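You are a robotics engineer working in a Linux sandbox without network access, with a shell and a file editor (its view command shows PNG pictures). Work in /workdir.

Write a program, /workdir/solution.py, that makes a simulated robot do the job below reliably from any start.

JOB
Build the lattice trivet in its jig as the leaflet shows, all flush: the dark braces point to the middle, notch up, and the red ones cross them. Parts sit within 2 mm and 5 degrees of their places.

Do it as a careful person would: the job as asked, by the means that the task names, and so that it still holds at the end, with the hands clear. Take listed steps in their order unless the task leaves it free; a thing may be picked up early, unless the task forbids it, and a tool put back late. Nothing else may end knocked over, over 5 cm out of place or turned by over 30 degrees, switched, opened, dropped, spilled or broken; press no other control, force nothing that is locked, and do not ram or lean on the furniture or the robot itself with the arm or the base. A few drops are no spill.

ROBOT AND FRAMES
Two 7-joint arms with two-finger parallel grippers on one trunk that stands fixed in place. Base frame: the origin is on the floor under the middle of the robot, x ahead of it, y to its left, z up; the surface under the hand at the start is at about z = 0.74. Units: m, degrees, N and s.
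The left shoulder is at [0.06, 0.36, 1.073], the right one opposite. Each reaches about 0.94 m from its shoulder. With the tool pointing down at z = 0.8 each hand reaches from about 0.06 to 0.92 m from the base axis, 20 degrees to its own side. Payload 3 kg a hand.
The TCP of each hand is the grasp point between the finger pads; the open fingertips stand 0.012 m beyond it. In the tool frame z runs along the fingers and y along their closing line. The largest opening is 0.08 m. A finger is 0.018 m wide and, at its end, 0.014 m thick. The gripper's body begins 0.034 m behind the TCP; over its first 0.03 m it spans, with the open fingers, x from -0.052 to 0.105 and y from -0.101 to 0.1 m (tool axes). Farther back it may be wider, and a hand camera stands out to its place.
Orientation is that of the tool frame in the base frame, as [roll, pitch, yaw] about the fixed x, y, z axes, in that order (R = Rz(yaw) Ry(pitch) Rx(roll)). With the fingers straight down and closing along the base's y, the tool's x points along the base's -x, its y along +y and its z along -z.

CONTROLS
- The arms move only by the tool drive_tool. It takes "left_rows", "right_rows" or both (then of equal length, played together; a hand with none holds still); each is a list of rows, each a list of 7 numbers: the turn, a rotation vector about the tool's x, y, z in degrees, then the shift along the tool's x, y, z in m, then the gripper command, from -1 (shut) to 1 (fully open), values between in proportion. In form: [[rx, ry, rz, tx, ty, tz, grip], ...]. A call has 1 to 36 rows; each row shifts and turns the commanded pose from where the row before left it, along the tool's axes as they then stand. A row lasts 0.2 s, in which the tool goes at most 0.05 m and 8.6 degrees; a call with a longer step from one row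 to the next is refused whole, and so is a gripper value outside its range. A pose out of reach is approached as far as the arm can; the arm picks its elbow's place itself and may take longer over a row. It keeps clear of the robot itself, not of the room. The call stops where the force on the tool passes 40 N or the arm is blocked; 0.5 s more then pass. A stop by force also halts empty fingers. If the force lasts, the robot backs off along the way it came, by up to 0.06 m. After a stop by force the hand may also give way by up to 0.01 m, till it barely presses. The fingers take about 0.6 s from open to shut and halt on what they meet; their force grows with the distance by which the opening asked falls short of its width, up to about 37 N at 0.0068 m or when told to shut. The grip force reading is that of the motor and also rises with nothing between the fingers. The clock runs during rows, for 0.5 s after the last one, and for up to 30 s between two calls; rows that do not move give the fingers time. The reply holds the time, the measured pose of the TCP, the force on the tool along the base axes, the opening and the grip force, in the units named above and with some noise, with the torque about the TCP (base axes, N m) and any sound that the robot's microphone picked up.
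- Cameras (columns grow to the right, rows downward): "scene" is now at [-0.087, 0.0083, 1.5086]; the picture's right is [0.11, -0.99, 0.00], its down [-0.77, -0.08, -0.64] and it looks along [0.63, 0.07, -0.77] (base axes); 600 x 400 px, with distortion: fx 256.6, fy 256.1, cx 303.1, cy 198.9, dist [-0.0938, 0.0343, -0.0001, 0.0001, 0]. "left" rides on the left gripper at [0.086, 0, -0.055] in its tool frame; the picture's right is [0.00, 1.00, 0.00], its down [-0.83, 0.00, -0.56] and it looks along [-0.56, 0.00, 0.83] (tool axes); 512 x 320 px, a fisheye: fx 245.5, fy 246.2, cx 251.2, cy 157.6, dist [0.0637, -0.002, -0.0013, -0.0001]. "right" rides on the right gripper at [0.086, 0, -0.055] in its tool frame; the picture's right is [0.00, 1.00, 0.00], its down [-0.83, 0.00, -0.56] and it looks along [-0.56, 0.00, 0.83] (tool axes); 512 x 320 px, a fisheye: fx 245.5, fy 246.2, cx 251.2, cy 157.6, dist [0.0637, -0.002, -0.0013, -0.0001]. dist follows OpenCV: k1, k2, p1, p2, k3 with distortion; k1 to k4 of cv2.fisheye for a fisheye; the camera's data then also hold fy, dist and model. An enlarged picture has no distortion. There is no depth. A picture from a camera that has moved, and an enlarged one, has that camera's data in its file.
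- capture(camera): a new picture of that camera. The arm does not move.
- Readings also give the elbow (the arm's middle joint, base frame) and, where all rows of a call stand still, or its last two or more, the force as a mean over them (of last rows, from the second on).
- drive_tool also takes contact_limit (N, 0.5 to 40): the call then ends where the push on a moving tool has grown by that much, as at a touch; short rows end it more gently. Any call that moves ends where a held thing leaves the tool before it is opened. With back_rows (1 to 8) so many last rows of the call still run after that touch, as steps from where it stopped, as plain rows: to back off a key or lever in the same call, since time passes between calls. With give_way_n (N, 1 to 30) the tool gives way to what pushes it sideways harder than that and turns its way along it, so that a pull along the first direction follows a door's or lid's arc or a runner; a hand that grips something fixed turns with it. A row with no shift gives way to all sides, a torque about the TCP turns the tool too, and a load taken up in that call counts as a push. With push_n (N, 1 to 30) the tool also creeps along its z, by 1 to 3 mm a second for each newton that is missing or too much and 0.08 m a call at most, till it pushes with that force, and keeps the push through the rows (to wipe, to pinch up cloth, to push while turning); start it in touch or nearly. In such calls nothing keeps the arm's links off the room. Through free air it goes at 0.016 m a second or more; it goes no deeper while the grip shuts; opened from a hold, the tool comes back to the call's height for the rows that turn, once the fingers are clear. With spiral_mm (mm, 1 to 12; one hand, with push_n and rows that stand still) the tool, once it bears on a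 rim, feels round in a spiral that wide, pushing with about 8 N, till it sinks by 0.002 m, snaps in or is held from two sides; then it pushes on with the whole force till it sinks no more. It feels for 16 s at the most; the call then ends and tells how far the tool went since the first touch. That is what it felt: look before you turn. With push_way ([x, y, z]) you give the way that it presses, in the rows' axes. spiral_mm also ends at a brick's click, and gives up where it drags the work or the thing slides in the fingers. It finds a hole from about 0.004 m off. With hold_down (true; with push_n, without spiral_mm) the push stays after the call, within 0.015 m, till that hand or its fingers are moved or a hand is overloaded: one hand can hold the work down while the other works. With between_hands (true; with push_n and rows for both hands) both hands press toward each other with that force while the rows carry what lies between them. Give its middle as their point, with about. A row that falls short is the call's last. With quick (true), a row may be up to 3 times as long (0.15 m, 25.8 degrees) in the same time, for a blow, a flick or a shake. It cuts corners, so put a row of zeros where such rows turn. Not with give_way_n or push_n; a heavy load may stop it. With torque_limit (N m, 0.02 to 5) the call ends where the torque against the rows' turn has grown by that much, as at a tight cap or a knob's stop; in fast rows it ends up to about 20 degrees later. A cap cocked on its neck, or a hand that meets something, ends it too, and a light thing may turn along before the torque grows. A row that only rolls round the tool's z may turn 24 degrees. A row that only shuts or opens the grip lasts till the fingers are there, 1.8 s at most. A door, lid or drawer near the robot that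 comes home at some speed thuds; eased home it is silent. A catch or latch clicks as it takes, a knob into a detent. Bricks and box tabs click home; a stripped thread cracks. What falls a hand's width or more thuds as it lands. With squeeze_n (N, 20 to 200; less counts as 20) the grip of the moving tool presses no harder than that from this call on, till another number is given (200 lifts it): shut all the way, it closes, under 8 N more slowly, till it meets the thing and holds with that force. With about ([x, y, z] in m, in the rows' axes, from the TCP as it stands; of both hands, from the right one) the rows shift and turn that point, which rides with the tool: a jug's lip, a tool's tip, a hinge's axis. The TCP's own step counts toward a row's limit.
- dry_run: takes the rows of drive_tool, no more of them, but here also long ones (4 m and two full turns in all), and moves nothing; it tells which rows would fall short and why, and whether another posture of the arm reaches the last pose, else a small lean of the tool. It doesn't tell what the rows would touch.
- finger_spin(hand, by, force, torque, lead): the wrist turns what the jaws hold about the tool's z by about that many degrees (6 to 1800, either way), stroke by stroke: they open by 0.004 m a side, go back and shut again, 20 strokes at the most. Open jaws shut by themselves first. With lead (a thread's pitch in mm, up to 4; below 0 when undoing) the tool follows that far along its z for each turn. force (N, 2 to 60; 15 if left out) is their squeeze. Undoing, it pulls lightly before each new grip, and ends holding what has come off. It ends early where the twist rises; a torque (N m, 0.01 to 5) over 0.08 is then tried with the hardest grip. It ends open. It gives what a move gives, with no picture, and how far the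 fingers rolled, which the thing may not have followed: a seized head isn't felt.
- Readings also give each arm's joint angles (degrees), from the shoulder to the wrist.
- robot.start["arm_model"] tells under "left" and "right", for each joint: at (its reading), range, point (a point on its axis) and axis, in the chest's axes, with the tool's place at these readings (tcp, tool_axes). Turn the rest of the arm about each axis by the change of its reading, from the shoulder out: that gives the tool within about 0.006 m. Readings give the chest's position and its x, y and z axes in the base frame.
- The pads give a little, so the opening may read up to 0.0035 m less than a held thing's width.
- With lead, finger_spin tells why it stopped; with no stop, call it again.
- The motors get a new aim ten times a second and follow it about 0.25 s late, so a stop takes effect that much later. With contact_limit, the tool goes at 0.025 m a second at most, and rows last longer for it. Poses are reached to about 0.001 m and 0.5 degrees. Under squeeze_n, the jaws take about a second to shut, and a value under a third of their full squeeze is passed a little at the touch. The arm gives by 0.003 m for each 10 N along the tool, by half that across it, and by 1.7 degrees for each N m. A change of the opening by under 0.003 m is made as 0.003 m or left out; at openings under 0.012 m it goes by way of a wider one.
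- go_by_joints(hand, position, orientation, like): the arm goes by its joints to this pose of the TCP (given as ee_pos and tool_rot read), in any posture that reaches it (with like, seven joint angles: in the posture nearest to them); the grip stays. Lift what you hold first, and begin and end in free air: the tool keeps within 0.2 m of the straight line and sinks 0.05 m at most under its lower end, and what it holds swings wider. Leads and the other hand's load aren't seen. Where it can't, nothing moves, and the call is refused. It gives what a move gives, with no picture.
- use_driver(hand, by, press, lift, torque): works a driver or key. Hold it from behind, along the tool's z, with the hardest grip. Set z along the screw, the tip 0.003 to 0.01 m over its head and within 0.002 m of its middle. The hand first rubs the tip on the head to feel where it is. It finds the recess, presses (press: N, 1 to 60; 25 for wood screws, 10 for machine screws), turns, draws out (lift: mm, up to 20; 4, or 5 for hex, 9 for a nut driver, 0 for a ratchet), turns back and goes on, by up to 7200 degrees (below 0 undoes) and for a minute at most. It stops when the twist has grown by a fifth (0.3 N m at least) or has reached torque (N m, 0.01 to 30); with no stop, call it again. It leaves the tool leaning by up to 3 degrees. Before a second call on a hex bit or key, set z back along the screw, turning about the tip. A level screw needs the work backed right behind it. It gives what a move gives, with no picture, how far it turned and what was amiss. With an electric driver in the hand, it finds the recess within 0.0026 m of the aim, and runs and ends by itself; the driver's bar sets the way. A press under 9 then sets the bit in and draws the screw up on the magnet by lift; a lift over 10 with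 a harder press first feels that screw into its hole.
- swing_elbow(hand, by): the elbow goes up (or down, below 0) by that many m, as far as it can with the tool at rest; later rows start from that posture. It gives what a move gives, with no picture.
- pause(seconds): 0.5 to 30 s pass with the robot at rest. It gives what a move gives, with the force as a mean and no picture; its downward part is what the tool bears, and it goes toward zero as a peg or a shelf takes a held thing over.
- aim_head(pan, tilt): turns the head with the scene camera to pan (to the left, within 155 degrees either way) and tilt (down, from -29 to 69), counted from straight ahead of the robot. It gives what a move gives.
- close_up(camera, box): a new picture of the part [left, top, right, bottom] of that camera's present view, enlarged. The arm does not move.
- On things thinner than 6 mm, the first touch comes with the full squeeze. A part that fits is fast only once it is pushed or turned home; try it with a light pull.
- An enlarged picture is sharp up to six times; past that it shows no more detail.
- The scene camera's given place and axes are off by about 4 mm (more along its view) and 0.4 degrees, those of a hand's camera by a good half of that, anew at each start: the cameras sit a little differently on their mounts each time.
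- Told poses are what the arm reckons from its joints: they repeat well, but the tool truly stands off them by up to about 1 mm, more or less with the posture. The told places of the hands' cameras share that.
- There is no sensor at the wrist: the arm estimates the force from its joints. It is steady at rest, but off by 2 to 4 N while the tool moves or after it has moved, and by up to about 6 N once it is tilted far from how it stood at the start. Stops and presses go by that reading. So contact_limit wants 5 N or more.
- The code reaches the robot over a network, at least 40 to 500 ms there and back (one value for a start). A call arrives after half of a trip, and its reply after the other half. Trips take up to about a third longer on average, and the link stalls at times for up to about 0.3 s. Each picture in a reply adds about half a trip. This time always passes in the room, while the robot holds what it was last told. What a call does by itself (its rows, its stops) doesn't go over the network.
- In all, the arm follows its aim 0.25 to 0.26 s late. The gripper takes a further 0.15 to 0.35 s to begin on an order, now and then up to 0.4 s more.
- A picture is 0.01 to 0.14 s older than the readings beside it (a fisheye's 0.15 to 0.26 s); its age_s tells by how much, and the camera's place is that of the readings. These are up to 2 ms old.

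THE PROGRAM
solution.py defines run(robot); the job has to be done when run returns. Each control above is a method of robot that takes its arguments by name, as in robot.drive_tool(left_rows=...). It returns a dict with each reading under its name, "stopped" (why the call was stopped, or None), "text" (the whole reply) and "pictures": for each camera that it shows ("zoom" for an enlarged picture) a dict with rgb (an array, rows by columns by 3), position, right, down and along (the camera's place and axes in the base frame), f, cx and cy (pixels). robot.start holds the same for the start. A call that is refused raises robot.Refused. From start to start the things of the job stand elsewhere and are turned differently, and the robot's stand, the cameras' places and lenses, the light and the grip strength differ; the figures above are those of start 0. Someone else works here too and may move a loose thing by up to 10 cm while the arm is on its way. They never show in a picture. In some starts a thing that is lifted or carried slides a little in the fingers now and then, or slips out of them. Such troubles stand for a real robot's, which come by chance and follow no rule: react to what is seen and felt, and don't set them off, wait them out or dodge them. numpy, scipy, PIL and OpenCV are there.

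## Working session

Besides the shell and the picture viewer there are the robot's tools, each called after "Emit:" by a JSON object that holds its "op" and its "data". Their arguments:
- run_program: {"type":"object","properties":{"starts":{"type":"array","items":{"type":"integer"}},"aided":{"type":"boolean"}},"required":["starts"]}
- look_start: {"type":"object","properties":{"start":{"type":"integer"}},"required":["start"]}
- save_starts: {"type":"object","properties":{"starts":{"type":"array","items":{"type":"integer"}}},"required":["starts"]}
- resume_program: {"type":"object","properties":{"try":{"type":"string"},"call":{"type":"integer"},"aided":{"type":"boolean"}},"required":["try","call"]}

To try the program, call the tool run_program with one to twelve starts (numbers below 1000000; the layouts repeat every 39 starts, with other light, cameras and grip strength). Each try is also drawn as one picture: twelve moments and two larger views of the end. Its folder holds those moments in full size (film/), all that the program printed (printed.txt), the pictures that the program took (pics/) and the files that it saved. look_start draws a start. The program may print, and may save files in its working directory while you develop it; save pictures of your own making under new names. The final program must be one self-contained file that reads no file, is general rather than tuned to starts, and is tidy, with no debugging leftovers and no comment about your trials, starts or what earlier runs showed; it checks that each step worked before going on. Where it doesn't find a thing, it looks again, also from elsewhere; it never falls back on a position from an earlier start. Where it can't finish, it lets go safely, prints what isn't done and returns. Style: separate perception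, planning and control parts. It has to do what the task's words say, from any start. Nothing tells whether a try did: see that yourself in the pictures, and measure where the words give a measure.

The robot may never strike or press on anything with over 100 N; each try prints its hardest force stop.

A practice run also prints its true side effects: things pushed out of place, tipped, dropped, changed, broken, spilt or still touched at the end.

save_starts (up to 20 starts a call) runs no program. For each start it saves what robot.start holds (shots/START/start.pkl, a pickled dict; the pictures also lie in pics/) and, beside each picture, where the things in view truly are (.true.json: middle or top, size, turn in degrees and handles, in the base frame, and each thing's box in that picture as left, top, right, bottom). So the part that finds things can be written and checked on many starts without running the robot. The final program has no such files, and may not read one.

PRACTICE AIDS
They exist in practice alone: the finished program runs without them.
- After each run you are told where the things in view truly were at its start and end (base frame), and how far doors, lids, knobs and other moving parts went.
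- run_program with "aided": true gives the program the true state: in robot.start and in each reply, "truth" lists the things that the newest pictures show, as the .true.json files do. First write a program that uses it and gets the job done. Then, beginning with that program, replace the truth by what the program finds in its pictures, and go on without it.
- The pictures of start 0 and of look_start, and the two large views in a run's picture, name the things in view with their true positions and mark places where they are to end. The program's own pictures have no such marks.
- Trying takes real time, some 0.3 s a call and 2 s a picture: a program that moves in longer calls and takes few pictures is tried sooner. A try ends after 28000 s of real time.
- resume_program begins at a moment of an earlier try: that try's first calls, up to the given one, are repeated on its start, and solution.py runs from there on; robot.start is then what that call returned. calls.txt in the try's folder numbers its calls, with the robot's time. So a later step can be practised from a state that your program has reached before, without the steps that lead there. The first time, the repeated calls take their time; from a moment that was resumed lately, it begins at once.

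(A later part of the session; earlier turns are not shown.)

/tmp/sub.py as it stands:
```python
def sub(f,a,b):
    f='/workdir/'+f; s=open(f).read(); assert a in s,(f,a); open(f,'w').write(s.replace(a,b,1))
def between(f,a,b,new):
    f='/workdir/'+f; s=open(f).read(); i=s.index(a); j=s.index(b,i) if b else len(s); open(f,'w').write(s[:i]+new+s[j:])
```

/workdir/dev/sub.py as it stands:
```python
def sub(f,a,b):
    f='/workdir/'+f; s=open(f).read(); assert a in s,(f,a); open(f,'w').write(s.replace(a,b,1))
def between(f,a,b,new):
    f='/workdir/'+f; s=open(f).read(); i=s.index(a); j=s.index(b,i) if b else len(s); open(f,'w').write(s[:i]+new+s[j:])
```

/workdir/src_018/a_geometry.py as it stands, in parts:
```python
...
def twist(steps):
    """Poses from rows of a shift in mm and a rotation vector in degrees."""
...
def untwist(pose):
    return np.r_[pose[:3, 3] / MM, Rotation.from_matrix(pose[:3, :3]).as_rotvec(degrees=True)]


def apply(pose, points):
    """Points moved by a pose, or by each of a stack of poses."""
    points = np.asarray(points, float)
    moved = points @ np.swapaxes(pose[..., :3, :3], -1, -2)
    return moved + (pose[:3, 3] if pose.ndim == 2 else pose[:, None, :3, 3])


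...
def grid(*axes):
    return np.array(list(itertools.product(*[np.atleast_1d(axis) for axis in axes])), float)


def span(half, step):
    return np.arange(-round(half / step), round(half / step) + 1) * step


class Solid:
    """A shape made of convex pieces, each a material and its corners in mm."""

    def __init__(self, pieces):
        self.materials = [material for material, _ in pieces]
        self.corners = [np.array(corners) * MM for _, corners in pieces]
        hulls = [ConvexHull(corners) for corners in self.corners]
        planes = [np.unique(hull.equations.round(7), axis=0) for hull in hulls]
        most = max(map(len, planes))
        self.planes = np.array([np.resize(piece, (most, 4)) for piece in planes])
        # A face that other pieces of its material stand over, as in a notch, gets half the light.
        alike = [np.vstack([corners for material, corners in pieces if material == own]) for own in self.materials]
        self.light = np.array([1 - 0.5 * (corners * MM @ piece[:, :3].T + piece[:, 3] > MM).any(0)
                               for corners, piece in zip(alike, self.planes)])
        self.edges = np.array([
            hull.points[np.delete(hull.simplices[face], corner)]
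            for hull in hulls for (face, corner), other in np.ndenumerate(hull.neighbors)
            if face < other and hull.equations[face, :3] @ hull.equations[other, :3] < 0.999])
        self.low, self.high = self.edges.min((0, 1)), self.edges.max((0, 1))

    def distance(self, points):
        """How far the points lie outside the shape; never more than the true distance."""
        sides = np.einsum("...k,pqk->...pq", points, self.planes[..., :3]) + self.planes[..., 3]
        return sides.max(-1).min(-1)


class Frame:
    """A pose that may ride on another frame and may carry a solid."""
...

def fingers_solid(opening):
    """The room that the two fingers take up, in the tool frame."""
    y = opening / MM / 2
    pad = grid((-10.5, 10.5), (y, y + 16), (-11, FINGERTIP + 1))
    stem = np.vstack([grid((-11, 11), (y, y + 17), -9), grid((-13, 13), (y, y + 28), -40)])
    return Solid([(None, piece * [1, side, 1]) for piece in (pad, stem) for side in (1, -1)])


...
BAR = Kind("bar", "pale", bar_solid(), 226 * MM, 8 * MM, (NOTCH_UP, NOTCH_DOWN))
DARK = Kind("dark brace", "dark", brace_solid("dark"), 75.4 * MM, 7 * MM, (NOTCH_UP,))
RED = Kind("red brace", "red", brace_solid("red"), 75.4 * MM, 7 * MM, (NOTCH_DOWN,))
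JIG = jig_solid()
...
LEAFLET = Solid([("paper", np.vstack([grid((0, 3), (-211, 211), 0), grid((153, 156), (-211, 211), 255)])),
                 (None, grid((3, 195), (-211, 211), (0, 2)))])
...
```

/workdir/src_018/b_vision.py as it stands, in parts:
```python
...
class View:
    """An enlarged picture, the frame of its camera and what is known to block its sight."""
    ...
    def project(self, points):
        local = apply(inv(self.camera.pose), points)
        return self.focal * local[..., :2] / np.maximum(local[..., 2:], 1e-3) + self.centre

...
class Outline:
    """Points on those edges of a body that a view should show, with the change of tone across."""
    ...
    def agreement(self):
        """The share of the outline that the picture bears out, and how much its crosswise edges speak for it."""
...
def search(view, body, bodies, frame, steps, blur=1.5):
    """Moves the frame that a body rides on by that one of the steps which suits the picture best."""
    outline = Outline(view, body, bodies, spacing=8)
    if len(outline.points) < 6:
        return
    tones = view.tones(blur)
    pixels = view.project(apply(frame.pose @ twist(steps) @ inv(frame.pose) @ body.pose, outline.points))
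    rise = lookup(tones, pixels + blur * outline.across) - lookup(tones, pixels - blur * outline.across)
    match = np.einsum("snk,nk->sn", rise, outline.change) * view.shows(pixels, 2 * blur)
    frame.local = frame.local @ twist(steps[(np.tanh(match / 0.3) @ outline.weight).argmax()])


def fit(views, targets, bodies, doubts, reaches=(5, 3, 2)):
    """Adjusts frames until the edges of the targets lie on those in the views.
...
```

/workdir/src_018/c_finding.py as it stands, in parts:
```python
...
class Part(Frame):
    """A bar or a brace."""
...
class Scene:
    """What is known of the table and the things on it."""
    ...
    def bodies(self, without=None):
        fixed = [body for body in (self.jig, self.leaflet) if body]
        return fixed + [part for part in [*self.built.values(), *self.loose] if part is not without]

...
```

```bash
cd /workdir && python3 - <<'E'
exec(open('dev/sub.py').read())
sub('src/a_geometry.py','''def fingers_solid(opening):
    """The room that the two fingers take up, in the tool frame."""''','''def fingers_solid(opening):
    """The room that the two fingers and the palm take up, in the tool frame."""''')
sub('src/a_geometry.py','''    return Solid([(None, piece * [1, side, 1]) for piece in (pad, stem) for side in (1, -1)])
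''','''    palm = grid((-22, 22), (-100, 100), (-70, -33))
    return Solid([(None, palm)] + [(None, piece * [1, side, 1]) for piece in (pad, stem) for side in (1, -1)])
''')
sub('src/b_vision.py','''    pixels = view.project(apply(frame.pose @ twist(steps) @ inv(frame.pose) @ body.pose, outline.points))
''','''    pixels = view.project(apply(frame.pose @ steps @ inv(frame.pose) @ body.pose, outline.points))
''')
sub('src/b_vision.py','''    frame.local = frame.local @ twist(steps[(np.tanh(match / 0.3) @ outline.weight).argmax()])
''','''    frame.local = frame.local @ steps[(np.tanh(match / 0.3) @ outline.weight).argmax()]
''')
sub('src/a_geometry.py','''class Solid:''','''def nudges(x=0, y=0, z=0, roll=0, pitch=0, yaw=0):
    """The poses for every combination of these shifts (mm) and turns."""
    return twist(grid(x, y, z, roll, pitch, yaw))


class Solid:''')
E
cat > /tmp/th.py <<'E'
import sys; sys.path.insert(0,'/workdir/dev')
from lib import *
K={k.name:k for k in (BAR,DARK,RED)}
def rebuild(d):
    s=Scene(Frame(d['jig'],solid=JIG)); s.leaflet=Frame(d['leaflet'],solid=LEAFLET)
    s.built={k:Part(K[n],l,s.lattice) for k,(n,l) in d['built'].items()}; s.loose=[Part(K[n],l) for n,l in d['loose']]
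    tool=Frame(np.eye(4),Frame(d['pose'])); fingers=Frame(np.eye(4),tool,fingers_solid(d['opening']))
    view=View(dict(rgb=d['rgb'],f=d['f'],cx=d['c'][0],cy=d['c'][1]),Frame(d['mount'],tool),[fingers])
    return s,view,tool,Part(K[d['kind']],d['hold'])
def holds(ks=range(8)):
    for k in ks:
        for d in pickle.load(open(f'/workdir/data/holds{k}.pkl','rb')): d['k']=k; yield d
E
cat > /tmp/th1.py <<'E'
exec(open('/tmp/th.py').read())
np.set_printoptions(precision=1)
for d in holds():
    if not d['first']: continue
    s,view,tool,load=rebuild(d); out=[]
    grip=Frame(np.eye(4),tool); held=Part(load.kind,load.local,grip); bodies=s.bodies()+[held]
    fit([view],[held],bodies,{grip:(0.7,0.3,0.35,0.5,0.35,0.3)},reaches=(5,3,2)); a=Outline(view,held,bodies).agreement(); g0=untwist(grip.local)
    res=[]
    for pitch in (-12,-8,-4,0,4,8,12):
        grip.local=twist((0,0,0,0,pitch,0))
        search(view,held,bodies,grip,nudges(x=span(4,0.5),z=span(2,1),pitch=span(2,0.5)))
        fit([view],[held],bodies,{grip:(1,0.3,1,0.5,1,0.3)},reaches=(5,3,2)); b=Outline(view,held,bodies).agreement(); res.append((b[0]+b[1]/25,b,untwist(grip.local)))
    _,b,g1=max(res,key=lambda r:r[0])
    print(d['k'],d['n'],d['place'][0],d['place'][-1],'H0 %.2f %.1f'%a,g0[[0,2,4]],'H1 %.2f %.1f'%b,g1[[0,2,4]],'<<<' if b[0]+b[1]/25>a[0]+a[1]/25+0.1 else '')
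E
OMP_NUM_THREADS=1 python3 /tmp/th1.py
```

```text
0 60 l 1 H0 0.92 7.8 [-0.2 -0.4 -0. ] H1 0.92 8.1 [-0.2 -0.3 -0.1] 
0 83 l 2 H0 0.93 8.6 [-0.1 -0.4 -0.2] H1 0.93 8.6 [-0.1 -0.4 -0.2] 
0 116 l 3 H0 0.93 8.5 [-0.1  0.2 -0.1] H1 0.93 8.7 [-0.2  0.3 -0.3] 
0 147 l 4 H0 0.94 8.6 [-0.4 -0.2 -0.2] H1 0.94 8.7 [-0.4 -0.1 -0.2] 
0 174 u 1 H0 0.85 2.8 [-0.4 -0.2  0.1] H1 0.85 2.8 [-0.3 -0.3  0.1] 
0 195 u 2 H0 0.90 2.9 [-0.4 -0.2  0.1] H1 0.92 2.9 [-0.2 -1.5 -1.2] 
0 217 u 3 H0 0.92 2.9 [ 0.2 -0.1  0. ] H1 0.92 2.9 [ 0.6 -0.6  0.1] 
0 243 u 4 H0 0.96 2.8 [-0.2 -0.1  0. ] H1 0.96 2.8 [-0.2 -0.3 -0.1] 
0 264 d 1 H0 0.95 14.4 [ 0.1 -0.3 -0. ] H1 0.95 15.0 [-0.1 -0.1 -0.2] 
0 289 d 2 H0 0.94 13.4 [0.1 1.4 0.3] H1 0.97 14.3 [-0.4  1.9 -0. ] 
0 315 d 3 H0 0.93 13.4 [-0.1 -0.1  0.1] H1 0.92 13.3 [ 0.1 -0.3  0.3] 
0 341 d 4 H0 0.95 14.3 [ 0.3 -0.  -0.1] H1 0.95 14.3 [ 0.2  0.1 -0.2] 
0 369 r 1 H0 0.92 12.3 [-0.2 -0.4 -0.4] H1 0.91 12.2 [ 0.2 -0.8 -0. ] 
0 392 r 2 H0 0.41 -1.9 [-0.1  0.3 -0.1] H1 0.84 7.5 [1.  4.4 1.2] <<<
0 415 r 3 H0 0.86 10.5 [-0.2 -0.1 -0.2] H1 0.85 10.4 [-0.7  0.5 -0.8] 
0 440 r 4 H0 0.92 12.6 [-0.7 -0.3 -0.1] H1 0.91 12.5 [-0.3 -0.7  0.2] 
1 39 l 1 H0 0.90 6.7 [-0.1  0.  -0. ] H1 0.90 6.8 [-0.1  0.1 -0.1] 
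1 66 l 2 H0 0.94 11.4 [-0.1  0.2 -0.1] H1 0.95 11.5 [-0.1  0.3 -0.1] 
1 87 l 3 H0 0.94 11.2 [-0.4 -0.1 -0.1] H1 0.94 11.2 [-0.4 -0.1 -0.1] 
1 109 l 4 H0 0.94 11.3 [ 0.1  0.  -0.2] H1 0.94 11.4 [-0.   0.1 -0.3] 
1 135 u 1 H0 0.81 2.8 [ 0.1 -0.2  0. ] H1 0.80 2.7 [ 0.2 -0.5 -0.1] 
1 154 u 2 H0 0.88 3.1 [ 0.2  0.2 -0. ] H1 0.88 3.1 [-0.1  0.6 -0.1] 
1 175 u 3 H0 0.76 3.1 [-0.1 -0.1  0.1] H1 0.76 3.1 [ 0.2 -0.   0.7] 
1 194 u 4 H0 0.81 3.0 [-0.2  0.2 -0.1] H1 0.81 3.0 [-0.5  0.7 -0.4] 
1 220 d 1 H0 0.90 11.6 [-0.1 -0.2  0. ] H1 0.90 11.6 [-0.2 -0.1 -0. ] 
1 247 d 2 H0 0.92 13.7 [-0.   0.1  0. ] H1 0.92 13.7 [-0.1  0.1 -0. ] 
1 267 d 3 H0 0.82 9.2 [-1.5 -0.4 -0.3] H1 0.88 10.2 [-2.9  0.9 -1.1] 
1 280 d 3 H0 0.91 11.1 [-0.1 -0.1 -0.1] H1 0.91 11.5 [-0.2  0.  -0.2] 
1 310 d 4 H0 0.02 -1.1 [-0.1 -0.  -0. ] H1 0.24 -0.0 [-3.8 -2.6 -8. ] <<<
1 325 d 4 H0 0.48 0.4 [-2.  -0.5 -0.7] H1 0.96 15.6 [-5.8  0.6  0.2] <<<
1 351 r 1 H0 0.88 12.0 [-0.3 -0.4 -0.2] H1 0.89 12.2 [-0.  -0.7  0.1] 
1 374 r 2 H0 0.89 11.7 [-0.3 -0.2 -0.4] H1 0.90 11.5 [-0.7  0.4 -0.9] 
1 397 r 3 H0 0.92 12.1 [ 0.  -0.4 -0.2] H1 0.92 12.1 [ 0.4 -0.9  0.2] 
1 419 r 4 H0 0.93 12.5 [-0.2 -0.3 -0.3] H1 0.92 12.4 [-0.4 -0.  -0.5] 
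2 55 l 1 H0 0.94 8.3 [-0.3 -0.1 -0.3] H1 0.93 8.4 [-0.4  0.1 -0.5] 
2 87 l 2 H0 0.91 6.7 [-0.2  0.  -0.2] H1 0.91 7.0 [-0.3  0.3 -0.5] 
2 115 l 3 H0 0.88 4.9 [-0.3 -0.1 -0.1] H1 0.88 4.8 [-0.2 -0.2  0.1] 
3 44 l 1 H0 0.94 8.9 [-0.2  0.1 -0.2] H1 0.94 9.0 [-0.3  0.2 -0.3] 
3 70 l 2 H0 0.94 9.1 [ 0.1  0.1 -0.2] H1 0.94 9.2 [ 0.   0.2 -0.2] 
3 102 l 3 H0 0.93 8.6 [-0.1 -0.2 -0.2] H1 0.93 8.8 [-0.1 -0.1 -0.3] 
3 129 l 4 H0 0.94 9.0 [ 0.1  0.3 -0.1] H1 0.94 9.2 [-0.1  0.4 -0.3] 
3 156 u 1 H0 0.76 2.8 [-0.2  0.1 -0.1] H1 0.79 2.8 [-0.7  0.5 -0.7] 
3 179 u 2 H0 0.90 2.9 [ 0.   0.1 -0.1] H1 0.91 2.9 [-0.4 -1.1 -2.6] 
3 201 u 3 H0 0.88 2.9 [ 0.2  0.2 -0.1] H1 0.88 2.9 [-0.6  1.1 -0.7] 
3 252 u 3 H0 0.98 5.4 [-0.1  0.  -0.3] H1 0.98 5.4 [ 0.1 -0.7 -0.7] 
3 278 u 4 H0 0.80 2.9 [-0.1  0.1 -0. ] H1 0.81 2.9 [0.  0.9 1.1] 
3 299 d 1 H0 0.97 16.1 [ 0.  -0.2 -0. ] H1 0.97 16.1 [ 0.1 -0.2  0. ] 
3 322 d 2 H0 0.78 8.9 [-0.3  0.  -0.1] H1 0.85 10.5 [-0.5  0.2 -2.2] <<<
3 345 d 3 H0 0.95 15.3 [-0.4  0.7  0.1] H1 0.96 15.6 [-0.6  0.9 -0.1] 
3 404 d 4 H0 0.92 11.0 [-0.4  0.2 -0.1] H1 0.92 11.2 [-0.7  0.5 -0.4] 
3 436 r 1 H0 0.92 12.5 [ 0.1 -0.3 -0.3] H1 0.91 12.4 [ 0.4 -0.7  0. ] 
3 461 r 2 H0 0.99 12.5 [-0.1 -0.2 -0.2] H1 0.99 12.5 [-0.1 -0.2 -0.2] 
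3 486 r 2 H0 0.97 12.0 [0.1 0.9 0.2] H1 0.98 11.9 [-0.3  1.4 -0.1] 
3 509 r 2 H0 0.90 12.0 [ 0.1 -0.1 -0.1] H1 0.88 11.6 [ 0.7 -0.8  0.4] 
3 535 r 3 H0 0.84 9.5 [ 0.  -0.1 -0.3] H1 0.85 9.0 [-0.5  0.7 -1.2] 
3 558 r 4 H0 0.80 10.1 [ 0.2 -0.1 -0.2] H1 0.81 9.2 [-0.5  0.8 -1.2] 
3 608 r 4 H0 0.92 12.5 [-0.6 -0.6 -0.3] H1 0.91 12.6 [-0.3 -1.  -0. ] 
4 39 l 1 H0 0.76 3.4 [0.4 0.8 0.9] H1 0.90 8.7 [-0.6  0.3  3.1] <<<
4 68 l 2 H0 0.94 8.5 [-0.4 -0.1 -0.2] H1 0.94 8.7 [-0.5  0.  -0.4] 
4 96 l 3 H0 0.93 7.8 [-0.3  0.  -0.2] H1 0.93 8.1 [-0.5  0.2 -0.4] 
4 132 l 4 H0 0.93 7.7 [-0.   0.3 -0.2] H1 0.93 8.4 [-0.2  0.5 -0.5] 
4 182 u 1 H0 0.94 3.0 [ 0.1 -0.1  0.1] H1 0.94 2.8 [-0.3 -0.4 -1.3] 
4 201 u 2 H0 0.97 3.0 [ 0.1  0.2 -0.2] H1 0.98 2.8 [-0.2  0.6 -0.4] 
4 226 u 3 H0 0.87 5.2 [ 0.2  0.1 -0.4] H1 0.86 5.5 [ 0.4 -0.4 -0.6] 
4 246 u 4 H0 0.84 4.4 [ 0.2 -0.   0.6] H1 0.85 5.5 [0.2 0.2 1. ] 
4 271 d 1 H0 0.86 11.1 [-0.3 -0.  -0.2] H1 0.86 11.4 [-0.4  0.  -0.3] 
4 307 d 2 H0 0.86 9.7 [-0.4 -0.3 -0.4] H1 0.87 10.8 [-0.6 -0.1 -1.1] 
4 338 d 3 H0 0.93 13.6 [-0.5 -0.5 -0.1] H1 0.93 13.5 [-0.5 -0.4 -0.2] 
4 366 d 4 H0 0.80 9.7 [-0.7 -0.3 -0.2] H1 0.85 9.7 [-1.1  0.  -1. ] 
4 389 r 1 H0 0.83 9.8 [0.5 1.5 0.5] H1 0.89 11.1 [ 0.   2.3 -0.2] <<<
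4 413 r 2 H0 0.87 11.2 [-0.2 -0.  -0.2] H1 0.87 10.9 [-0.5  0.5 -0.8] 
4 435 r 3 H0 0.88 11.1 [-0.   0.  -0.2] H1 0.88 11.1 [ 0.  -0.1 -0.1] 
4 460 r 4 H0 0.93 12.5 [-0.3 -0.  -0.1] H1 0.93 12.5 [-0.2 -0.2 -0. ] 
5 41 l 1 H0 0.89 15.2 [-0.4  0.4  2.7] H1 0.89 15.3 [-0.3  0.3  2.7] 
5 71 l 2 H0 0.92 10.5 [-0.4  0.2 -0.1] H1 0.92 10.7 [-0.5  0.4 -0.2] 
5 128 l 3 H0 0.76 9.9 [ 0.  -0.3  0.1] H1 0.77 9.4 [ 0.2 -0.5  0.2] 
6 42 l 1 H0 0.91 8.7 [-0.7  0.3  1.7] H1 0.92 10.5 [-0.6  0.2  2.1] 
6 67 l 2 H0 0.92 9.1 [-0.5 -0.4 -0.1] H1 0.92 9.1 [-0.5 -0.5 -0. ] 
6 95 l 3 H0 0.93 9.2 [-0.3 -0.4 -0.1] H1 0.93 9.3 [-0.4 -0.4 -0.2] 
6 121 l 4 H0 0.93 9.1 [-0.  -0.4 -0.1] H1 0.93 9.1 [-0.  -0.4 -0.1] 
6 146 u 1 H0 0.84 2.9 [-0.2  0.1 -0. ] H1 0.87 2.9 [-1.1 -2.2 -5.6] 
6 166 u 2 H0 0.73 2.7 [0.1 0.  0. ] H1 0.78 5.3 [0.6 0.6 1.7] <<<
6 190 u 3 H0 0.92 2.9 [-0.4  0.2 -0.2] H1 0.89 5.3 [-0.3  1.8  2. ] 
6 230 u 4 H0 0.89 2.9 [-0.2  0.1 -0.1] H1 0.88 2.9 [-0.5  1.3  0.7] 
7 43 l 1 H0 0.86 8.1 [-2.5  1.1  0.2] H1 0.88 9.0 [-2.9  1.6 -0. ] 
7 94 l 2 H0 0.93 10.6 [-0.3 -0.2 -0.2] H1 0.93 10.6 [-0.3 -0.2 -0.2] 
7 128 l 3 H0 0.92 10.4 [-0.2  0.1 -0.1] H1 0.92 10.5 [-0.3  0.2 -0.1] 
7 152 l 4 H0 0.92 10.4 [-0.   0.2 -0.1] H1 0.92 10.6 [-0.1  0.4 -0.2] 
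7 200 u 1 H0 0.76 2.2 [ 0.6  0.  -0. ] H1 0.76 2.2 [0.6 0.1 0.1] 
7 223 u 2 H0 0.86 2.9 [ 0.1 -0.1  0.1] H1 0.86 2.9 [-0.  -2.5 -3.7] 
7 243 u 3 H0 0.69 2.8 [-0.4 -0.2  0.3] H1 0.74 2.7 [0.5 0.5 2.8] 
7 282 u 4 H0 0.92 2.9 [ 0.  -0.1  0. ] H1 0.92 2.9 [-0.1  0.1 -0. ] 
```

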